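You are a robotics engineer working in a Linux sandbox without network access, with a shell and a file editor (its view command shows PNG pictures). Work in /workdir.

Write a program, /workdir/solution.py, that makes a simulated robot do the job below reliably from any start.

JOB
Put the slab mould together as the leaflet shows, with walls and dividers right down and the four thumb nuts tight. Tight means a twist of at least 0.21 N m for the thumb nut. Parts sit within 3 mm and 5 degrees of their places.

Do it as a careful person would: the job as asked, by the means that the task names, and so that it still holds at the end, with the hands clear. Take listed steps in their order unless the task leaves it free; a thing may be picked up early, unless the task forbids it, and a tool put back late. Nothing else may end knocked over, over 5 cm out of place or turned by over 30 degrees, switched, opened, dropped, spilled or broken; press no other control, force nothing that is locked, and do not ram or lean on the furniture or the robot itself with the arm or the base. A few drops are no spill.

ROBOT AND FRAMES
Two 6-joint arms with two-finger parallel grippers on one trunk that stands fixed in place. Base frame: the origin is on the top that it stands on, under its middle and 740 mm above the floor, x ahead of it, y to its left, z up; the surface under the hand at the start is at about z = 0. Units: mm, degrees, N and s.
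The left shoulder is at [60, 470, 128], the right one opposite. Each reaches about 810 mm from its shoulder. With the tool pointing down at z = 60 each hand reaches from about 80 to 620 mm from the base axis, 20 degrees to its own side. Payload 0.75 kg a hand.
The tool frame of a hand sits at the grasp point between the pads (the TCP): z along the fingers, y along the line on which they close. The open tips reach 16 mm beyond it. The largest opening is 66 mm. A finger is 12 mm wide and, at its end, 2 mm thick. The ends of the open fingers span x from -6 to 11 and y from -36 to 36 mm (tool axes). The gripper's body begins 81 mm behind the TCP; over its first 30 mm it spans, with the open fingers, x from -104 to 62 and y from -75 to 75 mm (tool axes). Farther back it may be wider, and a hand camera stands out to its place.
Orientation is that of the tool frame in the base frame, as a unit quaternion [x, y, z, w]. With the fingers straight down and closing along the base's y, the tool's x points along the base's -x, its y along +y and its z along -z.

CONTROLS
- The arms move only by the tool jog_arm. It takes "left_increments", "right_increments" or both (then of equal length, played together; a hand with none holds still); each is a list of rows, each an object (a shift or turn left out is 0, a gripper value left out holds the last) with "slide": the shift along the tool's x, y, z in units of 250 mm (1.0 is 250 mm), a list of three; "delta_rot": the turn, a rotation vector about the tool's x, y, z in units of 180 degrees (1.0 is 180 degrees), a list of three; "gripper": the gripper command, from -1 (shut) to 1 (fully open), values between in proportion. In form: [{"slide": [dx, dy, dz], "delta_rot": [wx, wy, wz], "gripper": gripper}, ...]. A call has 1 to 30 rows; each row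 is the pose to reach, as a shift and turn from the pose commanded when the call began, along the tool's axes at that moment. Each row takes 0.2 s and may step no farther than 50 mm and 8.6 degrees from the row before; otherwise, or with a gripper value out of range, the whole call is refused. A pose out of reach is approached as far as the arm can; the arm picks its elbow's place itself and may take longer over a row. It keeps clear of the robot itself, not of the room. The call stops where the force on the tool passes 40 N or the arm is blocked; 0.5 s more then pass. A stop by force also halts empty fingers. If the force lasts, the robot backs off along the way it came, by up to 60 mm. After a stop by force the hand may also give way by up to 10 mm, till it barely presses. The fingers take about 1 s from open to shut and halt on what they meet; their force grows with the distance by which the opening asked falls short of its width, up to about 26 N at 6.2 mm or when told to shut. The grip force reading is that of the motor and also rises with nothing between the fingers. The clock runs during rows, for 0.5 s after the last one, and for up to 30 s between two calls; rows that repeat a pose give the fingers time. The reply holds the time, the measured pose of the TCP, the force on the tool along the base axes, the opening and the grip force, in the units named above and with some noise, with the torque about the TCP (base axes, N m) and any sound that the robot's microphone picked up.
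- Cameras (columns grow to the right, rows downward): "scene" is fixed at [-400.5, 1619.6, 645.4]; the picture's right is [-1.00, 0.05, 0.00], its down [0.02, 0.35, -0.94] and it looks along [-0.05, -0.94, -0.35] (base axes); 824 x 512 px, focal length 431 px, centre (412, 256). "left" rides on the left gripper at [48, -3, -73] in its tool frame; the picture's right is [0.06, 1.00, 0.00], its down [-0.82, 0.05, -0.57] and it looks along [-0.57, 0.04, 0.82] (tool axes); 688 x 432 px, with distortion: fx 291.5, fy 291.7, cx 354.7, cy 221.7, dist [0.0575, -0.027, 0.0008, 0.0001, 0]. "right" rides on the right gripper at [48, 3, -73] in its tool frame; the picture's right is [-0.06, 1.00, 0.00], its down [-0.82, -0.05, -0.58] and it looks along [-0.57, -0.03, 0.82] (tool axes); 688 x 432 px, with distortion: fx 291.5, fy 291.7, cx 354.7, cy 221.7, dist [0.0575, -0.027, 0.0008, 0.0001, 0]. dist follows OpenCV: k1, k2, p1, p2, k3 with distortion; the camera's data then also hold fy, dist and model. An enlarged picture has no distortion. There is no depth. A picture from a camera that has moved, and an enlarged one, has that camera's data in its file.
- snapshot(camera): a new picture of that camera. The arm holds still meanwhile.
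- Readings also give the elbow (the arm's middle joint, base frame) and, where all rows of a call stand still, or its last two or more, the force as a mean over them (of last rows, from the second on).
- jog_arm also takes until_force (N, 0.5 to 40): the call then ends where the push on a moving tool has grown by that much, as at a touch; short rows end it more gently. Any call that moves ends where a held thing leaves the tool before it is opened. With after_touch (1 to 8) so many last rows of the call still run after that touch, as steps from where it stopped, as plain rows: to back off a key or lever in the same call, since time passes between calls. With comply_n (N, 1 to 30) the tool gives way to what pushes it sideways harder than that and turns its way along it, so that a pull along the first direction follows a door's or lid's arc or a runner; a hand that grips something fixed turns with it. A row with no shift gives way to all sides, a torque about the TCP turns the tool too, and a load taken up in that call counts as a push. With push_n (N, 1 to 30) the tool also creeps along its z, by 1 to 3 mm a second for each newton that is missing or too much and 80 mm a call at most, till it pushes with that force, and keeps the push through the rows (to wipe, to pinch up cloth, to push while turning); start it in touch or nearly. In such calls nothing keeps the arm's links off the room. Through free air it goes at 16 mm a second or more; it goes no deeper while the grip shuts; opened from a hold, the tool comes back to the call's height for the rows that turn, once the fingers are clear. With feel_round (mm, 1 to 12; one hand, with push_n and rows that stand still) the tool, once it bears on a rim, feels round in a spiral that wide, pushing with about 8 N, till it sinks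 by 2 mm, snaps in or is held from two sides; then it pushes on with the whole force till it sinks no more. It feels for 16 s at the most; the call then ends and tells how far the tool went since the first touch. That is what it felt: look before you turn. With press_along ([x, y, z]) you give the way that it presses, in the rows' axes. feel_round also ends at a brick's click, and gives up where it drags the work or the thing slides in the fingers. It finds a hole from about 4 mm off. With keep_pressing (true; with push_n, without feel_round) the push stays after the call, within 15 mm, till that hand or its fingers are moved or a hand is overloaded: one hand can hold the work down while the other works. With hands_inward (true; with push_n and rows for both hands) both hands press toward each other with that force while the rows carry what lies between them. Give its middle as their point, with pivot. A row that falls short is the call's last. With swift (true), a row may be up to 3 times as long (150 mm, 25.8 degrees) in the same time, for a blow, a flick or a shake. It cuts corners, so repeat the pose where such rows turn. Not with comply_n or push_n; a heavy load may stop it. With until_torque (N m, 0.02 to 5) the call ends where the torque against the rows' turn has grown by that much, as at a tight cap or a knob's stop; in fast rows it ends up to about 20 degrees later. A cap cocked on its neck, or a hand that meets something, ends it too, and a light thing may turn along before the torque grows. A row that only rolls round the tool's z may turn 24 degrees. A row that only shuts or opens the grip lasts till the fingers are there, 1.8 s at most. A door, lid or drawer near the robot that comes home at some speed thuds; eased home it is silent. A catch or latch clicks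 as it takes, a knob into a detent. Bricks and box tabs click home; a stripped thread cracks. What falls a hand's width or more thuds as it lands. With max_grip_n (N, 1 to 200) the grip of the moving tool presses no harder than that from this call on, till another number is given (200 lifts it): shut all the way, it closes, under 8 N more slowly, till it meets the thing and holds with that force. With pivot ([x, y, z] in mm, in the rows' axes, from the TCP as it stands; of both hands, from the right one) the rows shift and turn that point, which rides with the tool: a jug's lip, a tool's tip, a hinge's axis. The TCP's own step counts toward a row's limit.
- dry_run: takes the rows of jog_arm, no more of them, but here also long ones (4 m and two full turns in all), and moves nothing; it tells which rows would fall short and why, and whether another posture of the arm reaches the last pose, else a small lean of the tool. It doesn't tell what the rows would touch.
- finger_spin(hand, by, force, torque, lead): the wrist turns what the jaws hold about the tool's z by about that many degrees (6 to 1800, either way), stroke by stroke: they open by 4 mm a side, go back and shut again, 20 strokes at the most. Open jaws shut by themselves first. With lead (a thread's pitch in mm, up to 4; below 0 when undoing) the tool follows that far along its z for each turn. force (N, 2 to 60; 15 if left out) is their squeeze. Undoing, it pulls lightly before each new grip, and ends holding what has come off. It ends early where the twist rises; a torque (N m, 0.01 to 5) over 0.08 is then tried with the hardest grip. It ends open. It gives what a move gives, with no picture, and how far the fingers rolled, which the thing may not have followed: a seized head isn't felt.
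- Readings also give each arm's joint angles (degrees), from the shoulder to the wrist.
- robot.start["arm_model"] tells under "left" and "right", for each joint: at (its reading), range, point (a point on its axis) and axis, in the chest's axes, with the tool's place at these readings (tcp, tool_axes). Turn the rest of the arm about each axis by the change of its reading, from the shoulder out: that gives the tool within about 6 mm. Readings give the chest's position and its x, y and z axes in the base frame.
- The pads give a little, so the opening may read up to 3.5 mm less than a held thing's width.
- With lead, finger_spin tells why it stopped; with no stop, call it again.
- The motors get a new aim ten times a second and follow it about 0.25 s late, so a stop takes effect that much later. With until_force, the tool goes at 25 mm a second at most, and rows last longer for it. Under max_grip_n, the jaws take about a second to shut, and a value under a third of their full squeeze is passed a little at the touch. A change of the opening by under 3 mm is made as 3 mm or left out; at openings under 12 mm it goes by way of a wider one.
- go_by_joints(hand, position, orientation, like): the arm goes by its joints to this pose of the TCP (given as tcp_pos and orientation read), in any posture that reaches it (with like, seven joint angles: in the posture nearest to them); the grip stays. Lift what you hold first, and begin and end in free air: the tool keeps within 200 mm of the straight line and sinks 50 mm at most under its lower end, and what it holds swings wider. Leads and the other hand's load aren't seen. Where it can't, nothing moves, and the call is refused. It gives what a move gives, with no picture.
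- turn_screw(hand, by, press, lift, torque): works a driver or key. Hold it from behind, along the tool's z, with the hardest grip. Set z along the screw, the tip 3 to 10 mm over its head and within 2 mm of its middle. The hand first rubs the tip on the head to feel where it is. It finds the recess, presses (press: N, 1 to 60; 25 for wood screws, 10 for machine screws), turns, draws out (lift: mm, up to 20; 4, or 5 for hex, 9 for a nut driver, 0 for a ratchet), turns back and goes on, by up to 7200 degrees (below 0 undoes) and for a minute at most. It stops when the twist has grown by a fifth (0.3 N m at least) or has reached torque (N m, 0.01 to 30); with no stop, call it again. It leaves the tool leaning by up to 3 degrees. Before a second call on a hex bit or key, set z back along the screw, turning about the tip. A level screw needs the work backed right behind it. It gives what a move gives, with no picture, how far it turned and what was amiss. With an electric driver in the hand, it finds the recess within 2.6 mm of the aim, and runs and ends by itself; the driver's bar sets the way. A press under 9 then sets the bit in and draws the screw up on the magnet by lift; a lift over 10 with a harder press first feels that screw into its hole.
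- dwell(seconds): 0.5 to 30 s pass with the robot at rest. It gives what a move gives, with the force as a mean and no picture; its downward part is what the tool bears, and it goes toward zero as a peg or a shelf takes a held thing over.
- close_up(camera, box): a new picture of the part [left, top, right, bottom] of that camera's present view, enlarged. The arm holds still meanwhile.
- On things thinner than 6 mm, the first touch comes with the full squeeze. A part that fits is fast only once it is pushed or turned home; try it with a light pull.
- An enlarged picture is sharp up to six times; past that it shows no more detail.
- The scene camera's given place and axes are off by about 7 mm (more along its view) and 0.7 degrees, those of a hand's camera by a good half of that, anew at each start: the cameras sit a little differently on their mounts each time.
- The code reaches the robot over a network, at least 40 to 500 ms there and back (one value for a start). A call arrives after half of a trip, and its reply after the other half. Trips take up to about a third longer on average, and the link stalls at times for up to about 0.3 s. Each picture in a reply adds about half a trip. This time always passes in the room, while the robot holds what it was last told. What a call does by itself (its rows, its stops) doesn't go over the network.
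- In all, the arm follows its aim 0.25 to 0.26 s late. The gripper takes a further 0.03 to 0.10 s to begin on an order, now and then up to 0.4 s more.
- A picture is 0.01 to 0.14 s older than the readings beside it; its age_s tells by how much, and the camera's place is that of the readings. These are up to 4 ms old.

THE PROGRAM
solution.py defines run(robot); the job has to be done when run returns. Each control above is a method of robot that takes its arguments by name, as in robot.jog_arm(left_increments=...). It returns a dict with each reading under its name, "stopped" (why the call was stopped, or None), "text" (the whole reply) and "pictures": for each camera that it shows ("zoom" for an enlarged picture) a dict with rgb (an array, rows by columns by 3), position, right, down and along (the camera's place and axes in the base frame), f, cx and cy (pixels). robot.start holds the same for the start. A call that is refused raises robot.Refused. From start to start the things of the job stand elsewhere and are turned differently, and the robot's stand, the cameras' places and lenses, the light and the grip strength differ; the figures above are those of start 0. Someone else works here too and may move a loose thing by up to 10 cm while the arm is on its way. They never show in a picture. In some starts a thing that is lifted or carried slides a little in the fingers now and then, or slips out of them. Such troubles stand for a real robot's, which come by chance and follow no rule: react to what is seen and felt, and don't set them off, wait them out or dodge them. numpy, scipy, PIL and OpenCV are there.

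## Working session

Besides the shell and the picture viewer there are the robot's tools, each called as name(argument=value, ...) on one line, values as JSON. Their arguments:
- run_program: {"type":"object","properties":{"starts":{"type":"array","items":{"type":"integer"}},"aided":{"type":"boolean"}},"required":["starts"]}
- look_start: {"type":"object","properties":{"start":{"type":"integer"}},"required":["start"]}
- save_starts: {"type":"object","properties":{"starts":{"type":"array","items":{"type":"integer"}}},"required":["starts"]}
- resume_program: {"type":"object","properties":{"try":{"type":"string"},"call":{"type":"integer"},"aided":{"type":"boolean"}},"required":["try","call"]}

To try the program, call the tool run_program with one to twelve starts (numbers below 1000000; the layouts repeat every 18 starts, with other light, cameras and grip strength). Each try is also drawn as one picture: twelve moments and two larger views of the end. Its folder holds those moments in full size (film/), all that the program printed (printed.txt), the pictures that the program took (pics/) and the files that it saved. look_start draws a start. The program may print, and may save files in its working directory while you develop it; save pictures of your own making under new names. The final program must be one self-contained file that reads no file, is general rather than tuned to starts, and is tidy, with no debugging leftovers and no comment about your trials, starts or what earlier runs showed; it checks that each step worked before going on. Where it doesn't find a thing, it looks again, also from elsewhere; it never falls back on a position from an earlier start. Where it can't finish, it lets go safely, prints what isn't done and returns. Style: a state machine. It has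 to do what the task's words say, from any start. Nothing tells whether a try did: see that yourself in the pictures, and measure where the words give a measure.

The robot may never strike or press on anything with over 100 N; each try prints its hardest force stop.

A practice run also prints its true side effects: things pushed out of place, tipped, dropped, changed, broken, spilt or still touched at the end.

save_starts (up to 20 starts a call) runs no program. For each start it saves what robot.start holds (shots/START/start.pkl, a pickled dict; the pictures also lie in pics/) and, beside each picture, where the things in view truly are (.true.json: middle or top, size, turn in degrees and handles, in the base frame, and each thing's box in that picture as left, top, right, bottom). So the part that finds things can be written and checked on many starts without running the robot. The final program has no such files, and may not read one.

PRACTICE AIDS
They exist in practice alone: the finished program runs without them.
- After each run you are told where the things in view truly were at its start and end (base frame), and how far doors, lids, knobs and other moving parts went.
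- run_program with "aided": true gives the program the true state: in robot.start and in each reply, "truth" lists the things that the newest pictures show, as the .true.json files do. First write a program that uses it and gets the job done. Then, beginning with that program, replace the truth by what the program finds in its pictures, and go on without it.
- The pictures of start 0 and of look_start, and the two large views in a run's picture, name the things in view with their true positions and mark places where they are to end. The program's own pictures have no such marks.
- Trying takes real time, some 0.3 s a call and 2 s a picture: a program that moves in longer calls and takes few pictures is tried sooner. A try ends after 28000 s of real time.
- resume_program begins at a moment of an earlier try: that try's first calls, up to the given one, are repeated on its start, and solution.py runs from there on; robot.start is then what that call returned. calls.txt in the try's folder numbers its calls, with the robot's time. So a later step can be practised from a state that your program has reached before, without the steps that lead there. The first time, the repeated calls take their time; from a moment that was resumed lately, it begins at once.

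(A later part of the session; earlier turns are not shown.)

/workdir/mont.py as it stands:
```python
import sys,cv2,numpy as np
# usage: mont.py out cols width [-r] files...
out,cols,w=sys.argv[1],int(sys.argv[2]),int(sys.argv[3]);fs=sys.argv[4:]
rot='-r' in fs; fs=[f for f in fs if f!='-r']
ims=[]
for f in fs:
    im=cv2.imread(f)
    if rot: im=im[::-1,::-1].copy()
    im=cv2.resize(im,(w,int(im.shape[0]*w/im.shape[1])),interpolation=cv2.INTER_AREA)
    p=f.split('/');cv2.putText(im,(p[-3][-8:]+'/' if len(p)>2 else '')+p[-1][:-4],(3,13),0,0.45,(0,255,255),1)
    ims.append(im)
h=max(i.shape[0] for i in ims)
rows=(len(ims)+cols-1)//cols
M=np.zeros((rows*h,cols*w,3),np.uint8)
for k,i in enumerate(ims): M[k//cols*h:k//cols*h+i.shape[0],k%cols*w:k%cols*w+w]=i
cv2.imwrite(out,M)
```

run_program(starts=[216,217,218,219,220,221,222,223,224,225,226,227])

```text
start 216: the program ran to its end; ended at 1958 s after 1010 calls; force stops 0; side effects: none; picture: runs/026_start216/film.png
truly, at the start (base frame, mm): mould base middle [304.0, 51.0, 41.0], turned 166.0 degrees; side wall middle [331.0, 419.0, 37.0], turned 174.0 degrees; end wall middle [326.0, 368.0, 37.0], turned 174.0 degrees; long divider middle [321.0, 324.0, 43.0], turned 174.0 degrees; short divider middle [317.0, 285.0, 43.0], turned 174.0 degrees; side wall middle [330.0, -262.0, 37.0], turned 0.0 degrees; end wall middle [330.0, -211.0, 37.0], turned 0.0 degrees; long divider middle [330.0, -167.0, 43.0], turned 0.0 degrees; short divider middle [330.0, -127.0, 43.0], turned 0.0 degrees; thumb nut middle [226.0, 464.0, 9.0], turned 49.0 degrees; thumb nut middle [296.0, -316.0, 21.0], turned 90.0 degrees; thumb nut middle [413.0, 456.0, 14.0], turned 82.0 degrees; thumb nut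 middle [360.0, -330.0, 21.0], turned -160.0 degrees; plate stand middle [330.0, -218.0, 13.0], turned -90.0 degrees; plate stand middle [326.0, 375.0, 13.0], turned -96.0 degrees; slab mould leaflet middle [594.0, 16.0, 133.0], turned -88.0 degrees
truly, at the end (base frame, mm): mould base middle [303.0, 54.0, 41.0], turned 167.0 degrees; side wall middle [320.0, 128.0, 45.0], turned 167.0 degrees; end wall middle [404.0, 31.0, 45.0], turned 77.0 degrees; long divider middle [309.0, 77.0, 51.0], turned -13.0 degrees; short divider middle [336.0, 47.0, 51.0], turned 77.0 degrees; side wall middle [286.0, -20.0, 45.0], turned -13.0 degrees; end wall middle [202.0, 78.0, 45.0], turned -103.0 degrees; long divider middle [299.0, 32.0, 51.0], turned 167.0 degrees; short divider middle [272.0, 63.0, 51.0], turned 77.0 degrees; thumb nut middle [436.0, 101.0, 79.0], turned 149.0 degrees; thumb nut middle [170.0, 7.0, 79.0], turned -80.0 degrees; thumb nut middle [204.0, 155.0, 79.0], turned -125.0 degrees; thumb nut middle [402.0, -46.0, 79.0], turned -2.0 degrees; plate stand middle [326.0, 376.0, 13.0], turned -96.0 degrees; plate stand middle [330.0, -219.0, 13.0], turned -90.0 degrees; face cloth middle [311.0, -507.0, 20.0], its own corners [[331.0, -434.0, 5.0], [255.0, -496.0, 3.0], [289.0, -651.0, 3.0], [408.0, -446.0, 5.0]], 35% lying open
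Setback in start_nut: the thumb nut cannot be lined up.
The mould is together and its four nuts are tight.

start 217: the program ran to its end; ended at 2135 s after 1111 calls; force stops 0; side effects: none; picture: runs/026_start217/film.png
truly, at the start (base frame, mm): mould base middle [291.0, 17.0, 41.0], turned -28.0 degrees; side wall middle [330.0, 352.0, 37.0], turned -180.0 degrees; end wall middle [330.0, 301.0, 37.0], turned -180.0 degrees; long divider middle [330.0, 257.0, 43.0], turned -180.0 degrees; short divider middle [330.0, 217.0, 43.0], turned -180.0 degrees; side wall middle [331.0, -319.0, 37.0], turned -4.0 degrees; end wall middle [335.0, -268.0, 37.0], turned -4.0 degrees; long divider middle [338.0, -224.0, 43.0], turned -4.0 degrees; short divider middle [341.0, -184.0, 43.0], turned -4.0 degrees; thumb nut middle [272.0, 399.0, 21.0], turned 146.0 degrees; thumb nut middle [283.0, -385.0, 21.0], turned 12.0 degrees; thumb nut middle [364.0, 406.0, 21.0], turned 90.0 degrees; thumb nut middle [361.0, -375.0, 21.0], turned 86.0 degrees; plate stand middle [334.0, -275.0, 13.0], turned -94.0 degrees; plate stand middle [330.0, 308.0, 13.0], turned -90.0 degrees; slab mould leaflet middle [592.0, 57.0, 133.0], turned -90.0 degrees
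truly, at the end (base frame, mm): mould base middle [308.0, 36.0, 41.0], turned -19.0 degrees; side wall middle [333.0, 107.0, 45.0], turned 161.0 degrees; end wall middle [210.0, 70.0, 45.0], turned -109.0 degrees; long divider middle [315.0, 57.0, 51.0], turned -20.0 degrees; short divider middle [339.0, 24.0, 51.0], turned 71.0 degrees; side wall middle [283.0, -36.0, 45.0], turned -19.0 degrees; end wall middle [405.0, 1.0, 45.0], turned 71.0 degrees; long divider middle [300.0, 13.0, 51.0], turned 160.0 degrees; short divider middle [277.0, 46.0, 51.0], turned 71.0 degrees; thumb nut middle [170.0, 4.0, 79.0], turned -158.0 degrees; thumb nut middle [220.0, 146.0, 79.0], turned 168.0 degrees; thumb nut middle [395.0, -75.0, 79.0], turned -101.0 degrees; plate stand middle [330.0, 308.0, 13.0], turned -90.0 degrees; plate stand middle [334.0, -277.0, 13.0], turned -94.0 degrees; face cloth middle [311.0, -557.0, 20.0], its own corners [[331.0, -484.0, 5.0], [255.0, -546.0, 3.0], [289.0, -701.0, 3.0], [408.0, -496.0, 5.0]], 35% lying open; slab mould leaflet middle [592.0, 57.0, 133.0], turned -90.0 degrees
Not done: 1 x thumb nut

start 218: the program ran to its end; ended at 1590 s after 923 calls; force stops 0; side effects: none; picture: runs/026_start218/film.png
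truly, at the start (base frame, mm): mould base middle [248.0, -26.0, 41.0], turned -173.0 degrees; side wall middle [278.0, 330.0, 37.0], turned 169.0 degrees; end wall middle [269.0, 280.0, 37.0], turned 169.0 degrees; long divider middle [261.0, 237.0, 43.0], turned 169.0 degrees; short divider middle [253.0, 198.0, 43.0], turned 169.0 degrees; side wall middle [283.0, -325.0, 37.0], turned 0.0 degrees; end wall middle [283.0, -274.0, 37.0], turned 0.0 degrees; long divider middle [283.0, -230.0, 43.0], turned 0.0 degrees; short divider middle [283.0, -190.0, 43.0], turned 0.0 degrees; thumb nut middle [246.0, 405.0, 21.0], turned 45.0 degrees; thumb nut middle [322.0, 377.0, 21.0], turned 79.0 degrees; thumb nut middle [330.0, -378.0, 21.0], turned 67.0 degrees; plate stand middle [270.0, 287.0, 13.0], turned -101.0 degrees; plate stand middle [283.0, -281.0, 13.0], turned -90.0 degrees; slab mould leaflet middle [542.0, -32.0, 133.0], turned -89.0 degrees
truly, at the end (base frame, mm): mould base middle [247.0, -28.0, 41.0], turned -173.0 degrees; side wall middle [238.0, 47.0, 45.0], turned -173.0 degrees; end wall middle [145.0, -41.0, 45.0], turned -83.0 degrees; long divider middle [244.0, -5.0, 51.0], turned 7.0 degrees; short divider middle [214.0, -32.0, 51.0], turned -83.0 degrees; side wall middle [257.0, -103.0, 45.0], turned 7.0 degrees; end wall middle [350.0, -15.0, 45.0], turned 97.0 degrees; long divider middle [250.0, -51.0, 51.0], turned -173.0 degrees; short divider middle [281.0, -23.0, 51.0], turned 97.0 degrees; thumb nut middle [356.0, 61.0, 79.0], turned 129.0 degrees; thumb nut middle [138.0, -118.0, 79.0], turned -98.0 degrees; thumb nut middle [120.0, 32.0, 79.0], turned 157.0 degrees; thumb nut middle [374.0, -89.0, 79.0], turned -119.0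 degrees; plate stand middle [283.0, -281.0, 13.0], turned -90.0 degrees; plate stand middle [270.0, 288.0, 13.0], turned -101.0 degrees; face cloth middle [261.0, -557.0, 20.0], its own corners [[280.0, -484.0, 5.0], [205.0, -546.0, 3.0], [239.0, -701.0, 3.0], [357.0, -496.0, 5.0]], 35% lying open
Setback in pick_nut: the nut is not where it was.
The mould is together and its four nuts are tight.

start 219: the program ran to its end; ended at 1635 s after 933 calls; force stops 0; side effects: none; picture: runs/026_start219/film.png
truly, at the start (base frame, mm): mould base middle [220.0, 65.0, 41.0], turned -85.0 degrees; side wall middle [280.0, 391.0, 37.0], turned -178.0 degrees; end wall middle [281.0, 340.0, 37.0], turned -178.0 degrees; long divider middle [283.0, 296.0, 43.0], turned -178.0 degrees; short divider middle [284.0, 256.0, 43.0], turned -178.0 degrees; side wall middle [276.0, -266.0, 37.0], turned 3.0 degrees; end wall middle [273.0, -215.0, 37.0], turned 3.0 degrees; long divider middle [271.0, -171.0, 43.0], turned 3.0 degrees; short divider middle [269.0, -131.0, 43.0], turned 3.0 degrees; thumb nut middle [199.0, 466.0, 14.0], turned -110.0 degrees; thumb nut middle [282.0, 448.0, 21.0], turned -151.0 degrees; face cloth middle [261.0, -507.0, 20.0], its own corners [[280.0, -434.0, 5.0], [205.0, -496.0, 3.0], [239.0, -651.0, 3.0], [357.0, -446.0, 5.0]], 35% lying open; slab mould leaflet middle [520.0, 136.0, 133.0], turned -95.0 degrees; plate stand middle [281.0, 347.0, 13.0], turned -88.0 degrees; plate stand middle [274.0, -222.0, 13.0], turned -87.0 degrees
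truly, at the end (base frame, mm): mould base middle [218.0, 66.0, 41.0], turned -87.0 degrees; side wall middle [293.0, 70.0, 45.0], turned 93.0 degrees; end wall middle [212.0, 170.0, 45.0], turned -177.0 degrees; long divider middle [241.0, 67.0, 51.0], turned -87.0 degrees; short divider middle [217.0, 99.0, 51.0], turned -177.0 degrees; side wall middle [142.0, 61.0, 45.0], turned -87.0 degrees; end wall middle [225.0, -37.0, 45.0], turned 4.0 degrees; long divider middle [195.0, 64.0, 51.0], turned 93.0 degrees; short divider middle [220.0, 33.0, 51.0], turned -177.0 degrees; thumb nut middle [135.0, 181.0, 79.0], turned 171.0 degrees; thumb nut middle [149.0, -57.0, 79.0], turned 6.0 degrees; thumb nut middle [286.0, 190.0, 79.0], turned -67.0 degrees; thumb nut middle [300.0, -48.0, 79.0], turned -97.0 degrees; plate stand middle [281.0, 346.0, 13.0], turned -88.0 degrees; plate stand middle [273.0, -225.0, 13.0], turned -87.0 degrees; face cloth middle [261.0, -507.0, 20.0], its own corners [[280.0, -434.0, 5.0], [205.0, -496.0, 3.0], [239.0, -651.0, 3.0], [357.0, -446.0, 5.0]], 35% lying open
Setback in pick_nut: the nut is not where it was.
The mould is together and its four nuts are tight.

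start 220: the program ran to its end; ended at 1818 s after 961 calls; force stops 0; side effects: none; picture: runs/026_start220/film.png
truly, at the start (base frame, mm): mould base middle [288.0, 29.0, 41.0], turned -165.0 degrees; side wall middle [336.0, 350.0, 37.0], turned 177.0 degrees; end wall middle [333.0, 300.0, 37.0], turned 177.0 degrees; long divider middle [331.0, 256.0, 43.0], turned 177.0 degrees; short divider middle [329.0, 216.0, 43.0], turned 177.0 degrees; side wall middle [330.0, -312.0, 37.0], turned 0.0 degrees; end wall middle [330.0, -261.0, 37.0], turned 0.0 degrees; long divider middle [330.0, -217.0, 43.0], turned 0.0 degrees; short divider middle [330.0, -177.0, 43.0], turned 0.0 degrees; thumb nut middle [315.0, 439.0, 14.0], turned 164.0 degrees; thumb nut middle [296.0, -366.0, 21.0], turned 90.0 degrees; thumb nut middle [373.0, 403.0, 21.0], turned 87.0 degrees; thumb nut middle [369.0, -382.0, 21.0], turned -172.0 degrees; plate stand middle [330.0, -268.0, 13.0], turned -90.0 degrees; plate stand middle [334.0, 306.0, 13.0], turned -93.0 degrees; slab mould leaflet middle [589.0, 32.0, 133.0], turned -90.0 degrees
truly, at the end (base frame, mm): mould base middle [258.0, 18.0, 41.0], turned -174.0 degrees; side wall middle [251.0, 94.0, 45.0], turned -174.0 degrees; end wall middle [362.0, 30.0, 45.0], turned 96.0 degrees; long divider middle [256.0, 41.0, 51.0], turned 7.0 degrees; short divider middle [292.0, 22.0, 51.0], turned -84.0 degrees; side wall middle [267.0, -57.0, 45.0], turned 6.0 degrees; end wall middle [156.0, 6.0, 45.0], turned -84.0 degrees; long divider middle [262.0, -5.0, 51.0], turned -173.0 degrees; short divider middle [226.0, 15.0, 51.0], turned 96.0 degrees; thumb nut middle [368.0, 106.0, 79.0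], turned -78.0 degrees; thumb nut middle [148.0, -70.0, 79.0], turned -93.0 degrees; thumb nut middle [132.0, 80.0, 79.0], turned 143.0 degrees; thumb nut middle [385.0, -44.0, 79.0], turned 4.0 degrees; plate stand middle [334.0, 306.0, 13.0], turned -93.0 degrees; plate stand middle [330.0, -268.0, 13.0], turned -90.0 degrees; face cloth middle [311.0, -557.0, 20.0], its own corners [[330.0, -484.0, 5.0], [255.0, -546.0, 3.0], [289.0, -701.0, 3.0], [407.0, -496.0, 5.0]], 35% lying open
The mould is together and its four nuts are tight.

start 221: the program ran to its end; ended at 1626 s after 932 calls; force stops 0; side effects: none; picture: runs/026_start221/film.png
truly, at the start (base frame, mm): mould base middle [295.0, 24.0, 41.0], turned 149.0 degrees; side wall middle [348.0, 358.0, 37.0], turned 177.0 degrees; end wall middle [345.0, 307.0, 37.0], turned 177.0 degrees; long divider middle [343.0, 263.0, 43.0], turned 177.0 degrees; short divider middle [341.0, 223.0, 43.0], turned 177.0 degrees; side wall middle [330.0, -309.0, 37.0], turned -3.0 degrees; end wall middle [332.0, -258.0, 37.0], turned -3.0 degrees; long divider middle [334.0, -214.0, 43.0], turned -3.0 degrees; short divider middle [336.0, -174.0, 43.0], turned -3.0 degrees; thumb nut middle [331.0, 446.0, 14.0], turned -4.0 degrees; thumb nut middle [317.0, -363.0, 21.0], turned 158.0 degrees; thumb nut middle [385.0, 410.0, 21.0], turned 87.0 degrees; plate stand middle [346.0, 314.0, 13.0], turned -93.0 degrees; slab mould leaflet middle [577.0, 102.0, 133.0], turned -90.0 degrees; plate stand middle [332.0, -265.0, 13.0], turned -93.0 degrees
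truly, at the end (base frame, mm): mould base middle [273.0, 36.0, 41.0], turned 156.0 degrees; side wall middle [304.0, 105.0, 45.0], turned 156.0 degrees; end wall middle [179.0, 78.0, 45.0], turned -114.0 degrees; long divider middle [283.0, 57.0, 51.0], turned -24.0 degrees; short divider middle [243.0, 49.0, 51.0], turned -114.0 degrees; side wall middle [243.0, -34.0, 45.0], turned -24.0 degrees; end wall middle [368.0, -6.0, 45.0], turned 66.0 degrees; long divider middle [264.0, 14.0, 51.0], turned 156.0 degrees; short divider middle [304.0, 22.0, 51.0], turned 66.0 degrees; thumb nut middle [195.0, 153.0, 79.0], turned 58.0 degrees; thumb nut middle [134.0, 15.0, 79.0], turned -63.0 degrees; thumb nut middle [413.0, 56.0, 79.0], turned -164.0 degrees; thumb nut middle [351.0, -82.0, 79.0], turned -43.0 degrees; plate stand middle [346.0, 314.0, 13.0], turned -93.0 degrees; plate stand middle [332.0, -265.0, 13.0], turned -93.0 degrees; face cloth middle [311.0, -557.0, 20.0], its own corners [[331.0, -484.0, 5.0], [255.0, -546.0, 3.0], [289.0, -701.0, 3.0], [408.0, -496.0, 5.0]], 35% lying open
The mould is together and its four nuts are tight.

start 222: the program ran to its end; ended at 1668 s after 943 calls; force stops 0; side effects: none; picture: runs/026_start222/film.png
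truly, at the start (base frame, mm): mould base middle [275.0, 30.0, 41.0], turned -166.0 degrees; side wall middle [336.0, 358.0, 37.0], turned 165.0 degrees; end wall middle [323.0, 309.0, 37.0], turned 165.0 degrees; long divider middle [312.0, 266.0, 43.0], turned 165.0 degrees; short divider middle [302.0, 227.0, 43.0], turned 165.0 degrees; side wall middle [328.0, -318.0, 37.0], turned -6.0 degrees; end wall middle [334.0, -268.0, 37.0], turned -6.0 degrees; long divider middle [339.0, -224.0, 43.0], turned -6.0 degrees; short divider middle [343.0, -184.0, 43.0], turned -6.0 degrees; thumb nut middle [317.0, 419.0, 21.0], turned 75.0 degrees; thumb nut middle [287.0, -434.0, 9.0], turned 144.0 degrees; thumb nut middle [374.0, 438.0, 14.0], turned 164.0 degrees; thumb nut middle [356.0, -376.0, 21.0], turned 84.0 degrees; plate stand middle [333.0, -274.0, 13.0], turned -96.0 degrees; plate stand middle [325.0, 315.0, 13.0], turned -105.0 degrees; slab mould leaflet middle [587.0, 3.0, 133.0], turned -88.0 degrees
truly, at the end (base frame, mm): mould base middle [285.0, 12.0, 41.0], turned -175.0 degrees; side wall middle [279.0, 87.0, 45.0], turned -175.0 degrees; end wall middle [389.0, 21.0, 45.0], turned 96.0 degrees; long divider middle [284.0, 35.0, 51.0], turned 5.0 degrees; short divider middle [318.0, 15.0, 51.0], turned -85.0 degrees; side wall middle [293.0, -64.0, 45.0], turned 5.0 degrees; end wall middle [182.0, 2.0, 45.0], turned -85.0 degrees; long divider middle [288.0, -11.0, 51.0], turned -175.0 degrees; short divider middle [253.0, 9.0, 51.0], turned 95.0 degrees; thumb nut middle [160.0, 76.0, 79.0], turned 154.0 degrees; thumb nut middle [174.0, -75.0, 79.0], turned -1.0 degrees; thumb nut middle [397.0, 98.0, 79.0], turned -54.0 degrees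; thumb nut middle [411.0, -53.0, 79.0], turned -101.0 degrees; plate stand middle [325.0, 315.0, 13.0], turned -105.0 degrees; plate stand middle [333.0, -276.0, 13.0], turned -96.0 degrees; face cloth middle [311.0, -557.0, 20.0], its own corners [[331.0, -484.0, 5.0], [255.0, -546.0, 3.0], [289.0, -701.0, 3.0], [408.0, -496.0, 5.0]], 35% lying open
The mould is together and its four nuts are tight.

start 223: the program ran to its end; ended at 1754 s after 1034 calls; force stops 0; side effects: none; picture: runs/026_start223/film.png
truly, at the start (base frame, mm): mould base middle [250.0, 19.0, 41.0], turned 16.0 degrees; side wall middle [245.0, 337.0, 37.0], turned -173.0 degrees; end wall middle [251.0, 287.0, 37.0], turned -173.0 degrees; long divider middle [256.0, 243.0, 43.0], turned -173.0 degrees; short divider middle [261.0, 203.0, 43.0], turned -173.0 degrees; side wall middle [280.0, -312.0, 37.0], turned 0.0 degrees; end wall middle [280.0, -261.0, 37.0], turned 0.0 degrees; long divider middle [280.0, -217.0, 43.0], turned 0.0 degrees; short divider middle [280.0, -177.0, 43.0], turned 0.0 degrees; thumb nut middle [244.0, 375.0, 21.0], turned -156.0 degrees; thumb nut middle [262.0, -371.0, 21.0], turned 66.0 degrees; thumb nut middle [312.0, 408.0, 14.0], turned -82.0 degrees; thumb nut middle [314.0, -366.0, 21.0], turned 90.0 degrees; slab mould leaflet middle [531.0, 69.0, 133.0], turned -89.0 degrees; plate stand middle [280.0, -268.0, 13.0], turned -90.0 degrees; plate stand middle [250.0, 294.0, 13.0], turned -83.0 degrees
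truly, at the end (base frame, mm): mould base middle [262.0, 6.0, 41.0], turned 8.0 degrees; side wall middle [252.0, 81.0, 45.0], turned -172.0 degrees; end wall middle [365.0, 20.0, 45.0], turned 98.0 degrees; long divider middle [259.0, 29.0, 51.0], turned 8.0 degrees; short divider middle [295.0, 10.0, 51.0], turned -82.0 degrees; side wall middle [274.0, -69.0, 45.0], turned 8.0 degrees; end wall middle [160.0, -8.0, 45.0], turned -82.0 degrees; long divider middle [266.0, -17.0, 51.0], turned -172.0 degrees; short divider middle [230.0, 2.0, 51.0], turned 98.0 degrees; thumb nut middle [369.0, 97.0, 79.0], turned -53.0 degrees; thumb nut middle [391.0, -52.0, 79.0], turned -147.0 degrees; thumb nut middle [134.0, 64.0, 79.0], turned 78.0 degrees; thumb nut middle [155.0, -86.0, 79.0], turned -81.0 degrees; plate stand middle [250.0, 294.0, 13.0], turned -83.0 degrees; plate stand middle [280.0, -268.0, 13.0], turned -90.0 degrees; face cloth middle [261.0, -557.0, 20.0], its own corners [[281.0, -484.0, 5.0], [205.0, -546.0, 3.0], [239.0, -701.0, 3.0], [358.0, -496.0, 5.0]], 35% lying open
Setback in insert_plate: the end wall cannot be lined up.
Setback in insert_plate: the end wall cannot be lined up.
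The mould is together and its four nuts are tight.

start 224: the program ran to its end; ended at 1520 s after 868 calls; force stops 0; side effects: none; picture: runs/026_start224/film.png
truly, at the start (base frame, mm): mould base middle [276.0, 23.0, 41.0], turned -163.0 degrees; side wall middle [317.0, 344.0, 37.0], turned 167.0 degrees; end wall middle [306.0, 294.0, 37.0], turned 167.0 degrees; long divider middle [296.0, 251.0, 43.0], turned 167.0 degrees; short divider middle [287.0, 212.0, 43.0], turned 167.0 degrees; side wall middle [330.0, -312.0, 37.0], turned 0.0 degrees; end wall middle [330.0, -261.0, 37.0], turned 0.0 degrees; long divider middle [330.0, -217.0, 43.0], turned 0.0 degrees; short divider middle [330.0, -177.0, 43.0], turned 0.0 degrees; thumb nut middle [272.0, 415.0, 21.0], turned 78.0 degrees; thumb nut middle [271.0, -358.0, 21.0], turned -145.0 degrees; thumb nut middle [372.0, 379.0, 21.0], turned -45.0 degrees; thumb nut middle [383.0, -373.0, 21.0], turned 92.0 degrees; plate stand middle [307.0, 301.0, 13.0], turned -103.0 degrees; plate stand middle [330.0, -268.0, 13.0], turned -90.0 degrees; slab mould leaflet middle [595.0, -28.0, 133.0], turned -90.0 degrees
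truly, at the end (base frame, mm): mould base middle [286.0, 10.0, 41.0], turned -170.0 degrees; side wall middle [272.0, 85.0, 45.0], turned -170.0 degrees; end wall middle [388.0, 30.0, 45.0], turned 101.0 degrees; long divider middle [282.0, 33.0, 51.0], turned 10.0 degrees; short divider middle [318.0, 16.0, 51.0], turned -79.0 degrees; side wall middle [300.0, -64.0, 45.0], turned 10.0 degrees; end wall middle [184.0, -8.0, 45.0], turned -80.0 degrees; long divider middle [290.0, -12.0, 51.0], turned -170.0 degrees; short divider middle [254.0, 5.0, 51.0], turned 100.0 degrees; thumb nut middle [389.0, 106.0, 79.0], turned -175.0 degrees; thumb nut middle [182.0, -85.0, 79.0], turned 38.0 degrees; thumb nut middle [155.0, 63.0, 79.0], turned 61.0 degrees; thumb nut middle [416.0, -42.0, 79.0], turned -108.0 degrees; plate stand middle [307.0, 301.0, 13.0], turned -103.0 degrees; plate stand middle [330.0, -267.0, 13.0], turned -90.0 degrees; face cloth middle [311.0, -557.0, 20.0], its own corners [[331.0, -484.0, 5.0], [255.0, -546.0, 3.0], [289.0, -701.0, 3.0], [408.0, -496.0, 5.0]], 35% lying open
The mould is together and its four nuts are tight.

start 225: the program ran to its end; ended at 1903 s after 956 calls; force stops 0; side effects: none; picture: runs/026_start225/film.png
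truly, at the start (base frame, mm): mould base middle [292.0, -19.0, 41.0], turned -1.0 degrees; side wall middle [320.0, 353.0, 37.0], turned 178.0 degrees; end wall middle [318.0, 302.0, 37.0], turned 178.0 degrees; long divider middle [316.0, 258.0, 43.0], turned 178.0 degrees; short divider middle [315.0, 218.0, 43.0], turned 178.0 degrees; side wall middle [325.0, -299.0, 37.0], turned -4.0 degrees; end wall middle [328.0, -248.0, 37.0], turned -4.0 degrees; long divider middle [331.0, -205.0, 43.0], turned -4.0 degrees; short divider middle [334.0, -165.0, 43.0], turned -4.0 degrees; thumb nut middle [279.0, 397.0, 21.0], turned -33.0 degrees; thumb nut middle [287.0, -351.0, 21.0], turned 86.0 degrees; thumb nut middle [439.0, 434.0, 9.0], turned 168.0 degrees; thumb nut middle [364.0, -348.0, 21.0], turned -2.0 degrees; plate stand middle [328.0, -255.0, 13.0], turned -94.0 degrees; plate stand middle [318.0, 309.0, 13.0], turned -92.0 degrees; slab mould leaflet middle [588.0, -7.0, 133.0], turned -90.0 degrees
truly, at the end (base frame, mm): mould base middle [291.0, -19.0, 41.0], turned -1.0 degrees; side wall middle [293.0, 57.0, 45.0], turned 179.0 degrees; end wall middle [188.0, -17.0, 45.0], turned -91.0 degrees; long divider middle [292.0, 4.0, 51.0], turned -1.0 degrees; short divider middle [259.0, -19.0, 51.0], turned -91.0 degrees; side wall middle [289.0, -95.0, 45.0], turned -1.0 degrees; end wall middle [395.0, -21.0, 45.0], turned 89.0 degrees; long divider middle [291.0, -42.0, 51.0], turned 179.0 degrees; short divider middle [324.0, -20.0, 51.0], turned 89.0 degrees; thumb nut middle [412.0, 54.0, 79.0], turned 85.0 degrees; thumb nut middle [170.0, -92.0, 79.0], turned -88.0 degrees; thumb nut middle [174.0, 59.0, 79.0], turned -46.0 degrees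; thumb nut middle [408.0, -97.0, 79.0], turned 152.0 degrees; plate stand middle [318.0, 309.0, 13.0], turned -92.0 degrees; plate stand middle [328.0, -256.0, 13.0], turned -94.0 degrees; face cloth middle [311.0, -557.0, 20.0], its own corners [[331.0, -484.0, 5.0], [255.0, -546.0, 3.0], [289.0, -701.0, 3.0], [408.0, -496.0, 5.0]], 35% lying open
The mould is together and its four nuts are tight.

start 226: the program ran to its end; ended at 1651 s after 936 calls; force stops 0; side effects: none; picture: runs/026_start226/film.png
truly, at the start (base frame, mm): mould base middle [314.0, 116.0, 41.0], turned -99.0 degrees; side wall middle [332.0, 459.0, 37.0], turned 170.0 degrees; end wall middle [323.0, 409.0, 37.0], turned 170.0 degrees; long divider middle [316.0, 366.0, 43.0], turned 170.0 degrees; short divider middle [309.0, 326.0, 43.0], turned 170.0 degrees; side wall middle [330.0, -212.0, 37.0], turned 0.0 degrees; end wall middle [330.0, -161.0, 37.0], turned 0.0 degrees; long divider middle [330.0, -117.0, 43.0], turned 0.0 degrees; short divider middle [330.0, -77.0, 43.0], turned 0.0 degrees; thumb nut middle [307.0, 518.0, 21.0], turned 80.0 degrees; thumb nut middle [252.0, -269.0, 14.0], turned 93.0 degrees; thumb nut middle [375.0, 523.0, 21.0], turned -20.0 degrees; thumb nut middle [375.0, -279.0, 21.0], turned -92.0 degrees; plate stand middle [324.0, 416.0, 13.0], turned -100.0 degrees; plate stand middle [330.0, -168.0, 13.0], turned -90.0 degrees; slab mould leaflet middle [593.0, 213.0, 133.0], turned -90.0 degrees
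truly, at the end (base frame, mm): mould base middle [278.0, 120.0, 41.0], turned -88.0 degrees; side wall middle [354.0, 123.0, 45.0], turned 92.0 degrees; end wall middle [275.0, 223.0, 45.0], turned -178.0 degrees; long divider middle [302.0, 121.0, 51.0], turned -88.0 degrees; short divider middle [278.0, 153.0, 51.0], turned -178.0 degrees; side wall middle [202.0, 117.0, 45.0], turned -88.0 degrees; end wall middle [283.0, 16.0, 45.0], turned 2.0 degrees; long divider middle [256.0, 119.0, 51.0], turned 92.0 degrees; short divider middle [280.0, 88.0, 51.0], turned 2.0 degrees; thumb nut middle [348.0, 242.0, 79.0], turned 169.0 degrees; thumb nut middle [207.0, -2.0, 79.0], turned 121.0 degrees; thumb nut middle [198.0, 236.0, 79.0], turned 48.0 degrees; thumb nut middle [358.0, 4.0, 79.0], turned 61.0 degrees; plate stand middle [324.0, 416.0, 13.0], turned -100.0 degrees; face cloth middle [311.0, -457.0, 20.0], its own corners [[331.0, -384.0, 5.0], [255.0, -446.0, 3.0], [289.0, -601.0, 3.0], [408.0, -396.0, 5.0]], 35% lying open; plate stand middle [330.0, -168.0, 13.0], turned -90.0 degrees
The mould is together and its four nuts are tight.

start 227: the program ran to its end; ended at 1718 s after 986 calls; force stops 0; side effects: none; picture: runs/026_start227/film.png
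truly, at the start (base frame, mm): mould base middle [226.0, -1.0, 41.0], turned 17.0 degrees; side wall middle [276.0, 351.0, 37.0], turned 172.0 degrees; end wall middle [269.0, 301.0, 37.0], turned 172.0 degrees; long divider middle [263.0, 257.0, 43.0], turned 172.0 degrees; short divider middle [258.0, 217.0, 43.0], turned 172.0 degrees; side wall middle [294.0, -316.0, 37.0], turned 10.0 degrees; end wall middle [285.0, -266.0, 37.0], turned 10.0 degrees; long divider middle [277.0, -223.0, 43.0], turned 10.0 degrees; short divider middle [270.0, -183.0, 43.0], turned 10.0 degrees; thumb nut middle [304.0, 429.0, 13.0], turned 0.0 degrees; thumb nut middle [270.0, -375.0, 21.0], turned 100.0 degrees; thumb nut middle [362.0, 404.0, 14.0], turned 82.0 degrees; thumb nut middle [337.0, -363.0, 21.0], turned 100.0 degrees; plate stand middle [270.0, 307.0, 13.0], turned -98.0 degrees; slab mould leaflet middle [546.0, 15.0, 133.0], turned -85.0 degrees; plate stand middle [286.0, -273.0, 13.0], turned -80.0 degrees
truly, at the end (base frame, mm): mould base middle [249.0, 6.0, 41.0], turned 7.0 degrees; side wall middle [240.0, 81.0, 45.0], turned -173.0 degrees; end wall middle [352.0, 19.0, 45.0], turned 97.0 degrees; long divider middle [247.0, 29.0, 51.0], turned 7.0 degrees; short divider middle [283.0, 10.0, 51.0], turned -83.0 degrees; side wall middle [258.0, -70.0, 45.0], turned 7.0 degrees; end wall middle [146.0, -7.0, 45.0], turned -83.0 degrees; long divider middle [252.0, -17.0, 51.0], turned -173.0 degrees; short divider middle [216.0, 2.0, 51.0], turned 97.0 degrees; thumb nut middle [122.0, 66.0, 79.0], turned 98.0 degrees; thumb nut middle [140.0, -84.0, 79.0], turned -64.0 degrees; thumb nut middle [358.0, 95.0, 79.0], turned -100.0 degrees;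 thumb nut middle [376.0, -55.0, 79.0], turned -99.0 degrees; plate stand middle [270.0, 308.0, 13.0], turned -98.0 degrees; plate stand middle [286.0, -274.0, 13.0], turned -80.0 degrees; face cloth middle [261.0, -557.0, 20.0], its own corners [[281.0, -484.0, 5.0], [205.0, -546.0, 3.0], [239.0, -701.0, 3.0], [358.0, -496.0, 5.0]], 35% lying open
Setback in pick_nut: the nut is not where it was.
The mould is together and its four nuts are tight.
```

```bash
cd /workdir && cp -r src src_026; ls runs/026_start217 runs/026_start217/pics | head -20; ls runs/026_start217/pics | wc -l; cat runs/026_start217/printed.txt; tail -5 runs/026_start217/calls.txt | cut -c1-300; ls runs/026_start217/pics | tail -30
```

```text
runs/026_start217:
calls.txt
film
film.png
pics
printed.txt
solution.py

runs/026_start217/pics:
000_left.json
000_left.png
000_right.json
000_right.png
000_scene.json
000_scene.png
005_left.json
005_left.png
008_left.json
008_left.png
010_left.json
514
Not done: 1 x thumb nut
1107 2125.5 s go_by_joints
1108 2129.5 s jog_arm
1109 2129.7 s close_up
1110 2131.4 s jog_arm
1111 2134.4 s jog_arm
933_left.json
933_left.png
939_zoom.json
939_zoom.png
942_zoom.json
942_zoom.png
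944_zoom.json
944_zoom.png
947_zoom.json
947_zoom.png
949_zoom.json
949_zoom.png
956_zoom.json
956_zoom.png
964_left.json
964_left.png
967_left.json
967_left.png
974_left.json
974_left.png
977_left.json
977_left.png
985_left.json
985_left.png
988_left.json
988_left.png
994_left.json
994_left.png
997_left.json
997_left.png
```

View /workdir/runs/026_start217/film.png

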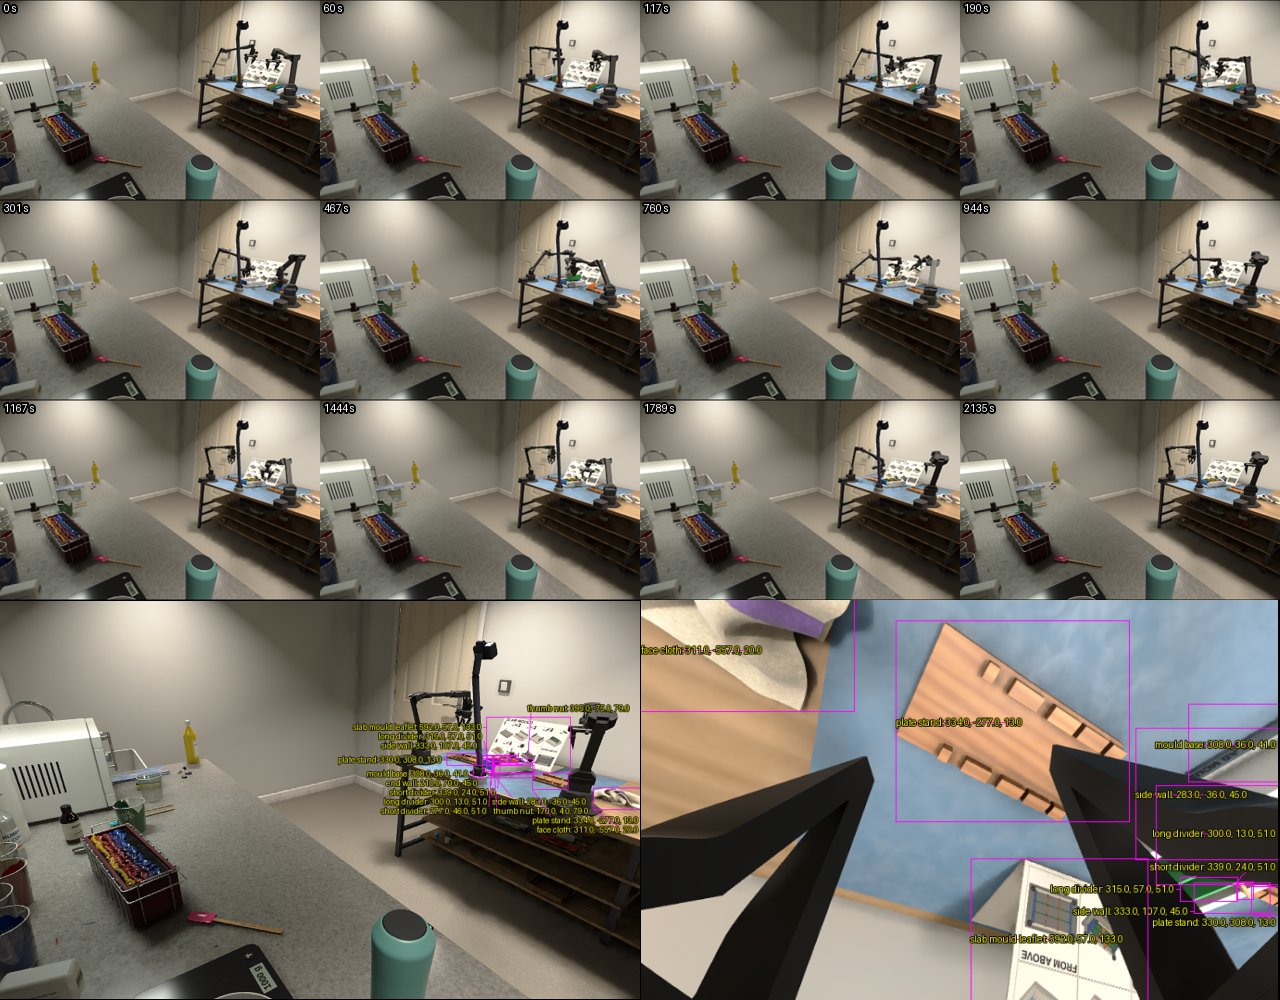

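```bash
cd /workdir/runs/026_start217 && head -3 calls.txt; python3 - <<'EOF'
import json,glob,re
T={int(l.split()[0]):float(l.split()[1]) for l in open('calls.txt') if l[0].isdigit()}
out=[]
for f in sorted(glob.glob('pics/*.json'),key=lambda f:int(re.findall(r'\d+',f)[0])):
    n=int(re.findall(r'\d+',f)[0]);j=json.load(open(f))
    if n>380: out.append('%d/%d%s(%.0f,%.0f)'%(n,T.get(n,0),f.split('_')[1][0],*j['position'][:2]))
print(' '.join(out))
EOF
grep -n go_by calls.txt | tr '\n' ';'
```

```text
1 2.6 s jog_arm
2 5.2 s jog_arm
3 7.8 s jog_arm
382/706z(110,205) 385/715z(110,205) 387/721z(470,167) 390/725z(471,167) 392/726z(107,206) 396/730z(107,206) 398/731z(471,166) 407/746z(470,166) 409/751z(470,166) 412/758z(470,165) 416/764z(470,165) 418/767z(470,165) 420/771z(470,165) 422/774z(470,165) 425/778z(470,165) 427/782z(108,206) 429/785l(318,292) 431/789z(179,307) 433/791z(239,525) 437/804l(225,407) 440/812l(227,404) 443/817l(225,404) 446/826l(226,404) 454/840l(225,407) 459/855z(503,-159) 463/862z(503,-159) 465/864z(273,-90) 468/876z(273,-90) 470/878z(503,-158) 482/904z(504,-157) 491/924l(427,112) 494/928l(459,21) 500/943l(426,111) 503/948l(458,20) 512/964l(428,112) 515/967l(461,22) 521/977l(428,112) 524/983l(461,22) 535/1005l(428,113) 538/1010l(461,22) 544/1026l(428,113) 547/1029l(461,23) 556/1048l(428,113) 559/1058l(461,23) 575/1091z(328,182) 577/1093r(296,-262) 579/1101z(269,-289) 581/1107z(329,-508) 585/1113r(315,-386) 588/1117r(314,-383) 593/1125r(314,-385) 599/1143z(448,156) 602/1146z(448,156) 604/1149z(184,32) 609/1163z(185,31) 618/1183r(347,-85) 621/1187r(441,-62) 629/1208r(347,-84) 632/1213r(440,-60) 639/1224r(347,-83) 642/1232r(439,-61) 654/1250r(347,-85) 657/1254r(439,-62) 665/1272r(347,-85) 669/1277r(441,-62) 675/1286r(348,-85) 678/1291r(440,-62) 684/1299r(347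,-84) 687/1306r(441,-62) 697/1324z(290,-194) 704/1334r(349,-87) 707/1337r(442,-65) 721/1364z(288,-197) 727/1372r(348,-88) 730/1377r(442,-66) 746/1407z(289,-197) 752/1415r(347,-89) 755/1420r(440,-66) 772/1452z(288,-197) 778/1460r(348,-90) 781/1464r(441,-68) 801/1500z(288,-198) 807/1506r(348,-89) 810/1509r(441,-66) 825/1537z(289,-199) 832/1549r(347,-88) 835/1552r(440,-66) 848/1575z(287,-198) 854/1590r(349,-89) 857/1597r(442,-67) 876/1632z(288,-198) 883/1641r(348,-89) 886/1644r(441,-67) 906/1689z(288,-198) 912/1702l(317,292) 914/1705z(280,303) 916/1708z(315,528) 919/1719l(316,416) 922/1724l(318,415) 933/1749l(317,414) 939/1769z(213,-88) 942/1773z(212,-88) 944/1782z(384,-23) 947/1792z(385,-22) 949/1795z(215,-85) 956/1814z(215,-86) 964/1828l(220,195) 967/1831l(223,99) 974/1844l(220,195) 977/1852l(222,99) 985/1874l(220,196) 988/1880l(223,100) 994/1891l(219,196) 997/1896l(223,100) 1003/1913l(219,196) 1006/1917l(222,100) 1013/1932l(219,196) 1016/1937l(222,100) 1022/1954l(220,195) 1025/1958l(222,100) 1037/1984z(142,288) 1039/1986r(298,-265) 1041/1989z(320,-433) 1043/2000z(248,-648) 1045/2003z(309,-562) 1047/2007z(232,-419) 1049/2008r(359,-520) 1051/2012z(257,-516) 1053/2022z(183,-306) 1057/2029r(239,-405) 1060/2032r(240,-406) 1063/2037r(240,-407) 1069/2055z(370,134) 1072/2059z(370,134) 1074/2062z(96,233) 1080/2079z(96,234) 1088/2095r(134,-22) 1091/2103r(206,41) 1101/2118r(134,-23) 1104/2121r(208,38) 1113/0r(133,-26) 1116/0r(206,37) 1123/0r(134,-24) 1126/0r(207,38) 1137/0r(134,-27) 1140/0r(207,36) 1146/0r(134,-27) 1149/0r(207,35) 1160/0r(133,-29) 1163/0r(206,34) 1177/0z(131,-146)
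520:520 973.3 s go_by_joints;638:638 1220.6 s go_by_joints;661:661 1259.1 s go_by_joints;685:685 1300.5 s go_by_joints;711:711 1342.2 s go_by_joints;739:739 1389.4 s go_by_joints;763:763 1431.1 s go_by_joints;785:785 1469.6 s go_by_joints;813:813 1513.7 s go_by_joints;842:842 1559.6 s go_by_joints;970:970 1835.2 s go_by_joints;1107:1107 2125.5 s go_by_joints;
```

```bash
cd /workdir/runs/026_start217 && python3 ../../mont.py ../../v/a.png 2 688 -r pics/697_zoom.png pics/906_zoom.png pics/575_zoom.png pics/1177_zoom.png; sed -n 655,720p calls.txt | awk '{printf "%s %s %s | ",$1,$2,$4}'
```

```text
655 1251.9 jog_arm | 656 1253.3 jog_arm | 657 1254.3 jog_arm | 658 1255.2 jog_arm | 659 1256.8 jog_arm | 660 1258.1 jog_arm | 661 1259.1 go_by_joints | 662 1264.7 jog_arm | 663 1265.0 close_up | 664 1271.7 jog_arm | 665 1272.7 jog_arm | 666 1273.8 jog_arm | 667 1276.4 jog_arm | 668 1277.4 jog_arm | 669 1277.7 snapshot | 670 1280.3 jog_arm | 671 1281.3 jog_arm | 672 1281.6 snapshot | 673 1283.4 jog_arm | 674 1285.0 jog_arm | 675 1286.6 jog_arm | 676 1288.2 jog_arm | 677 1290.2 jog_arm | 678 1291.8 jog_arm | 679 1293.3 jog_arm | 680 1294.7 jog_arm | 681 1295.7 jog_arm | 682 1296.7 jog_arm | 683 1298.3 jog_arm | 684 1299.5 jog_arm | 685 1300.5 go_by_joints | 686 1306.2 jog_arm | 687 1306.5 close_up | 688 1313.3 jog_arm | 689 1314.2 jog_arm | 690 1315.4 jog_arm | 691 1317.8 jog_arm | 692 1318.8 jog_arm | 693 1319.1 snapshot | 694 1321.7 jog_arm | 695 1322.8 jog_arm | 696 1323.1 snapshot | 697 1324.7 jog_arm | 698 1326.3 jog_arm | 699 1327.9 jog_arm | 700 1330.0 jog_arm | 701 1331.2 jog_arm | 702 1332.4 jog_arm | 703 1333.4 jog_arm | 704 1334.3 jog_arm | 705 1335.4 jog_arm | 706 1336.3 jog_arm | 707 1337.3 jog_arm | 708 1338.3 jog_arm | 709 1339.9 jog_arm | 710 1341.2 jog_arm | 711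 1342.2 go_by_joints | 712 1347.8 jog_arm | 713 1348.1 close_up | 714 1354.7 jog_arm | 715 1355.7 jog_arm | 716 1356.9 jog_arm | 717 1359.5 jog_arm | 718 1360.5 jog_arm | 719 1360.8 snapshot | 720 1363.4 jog_arm | 
```

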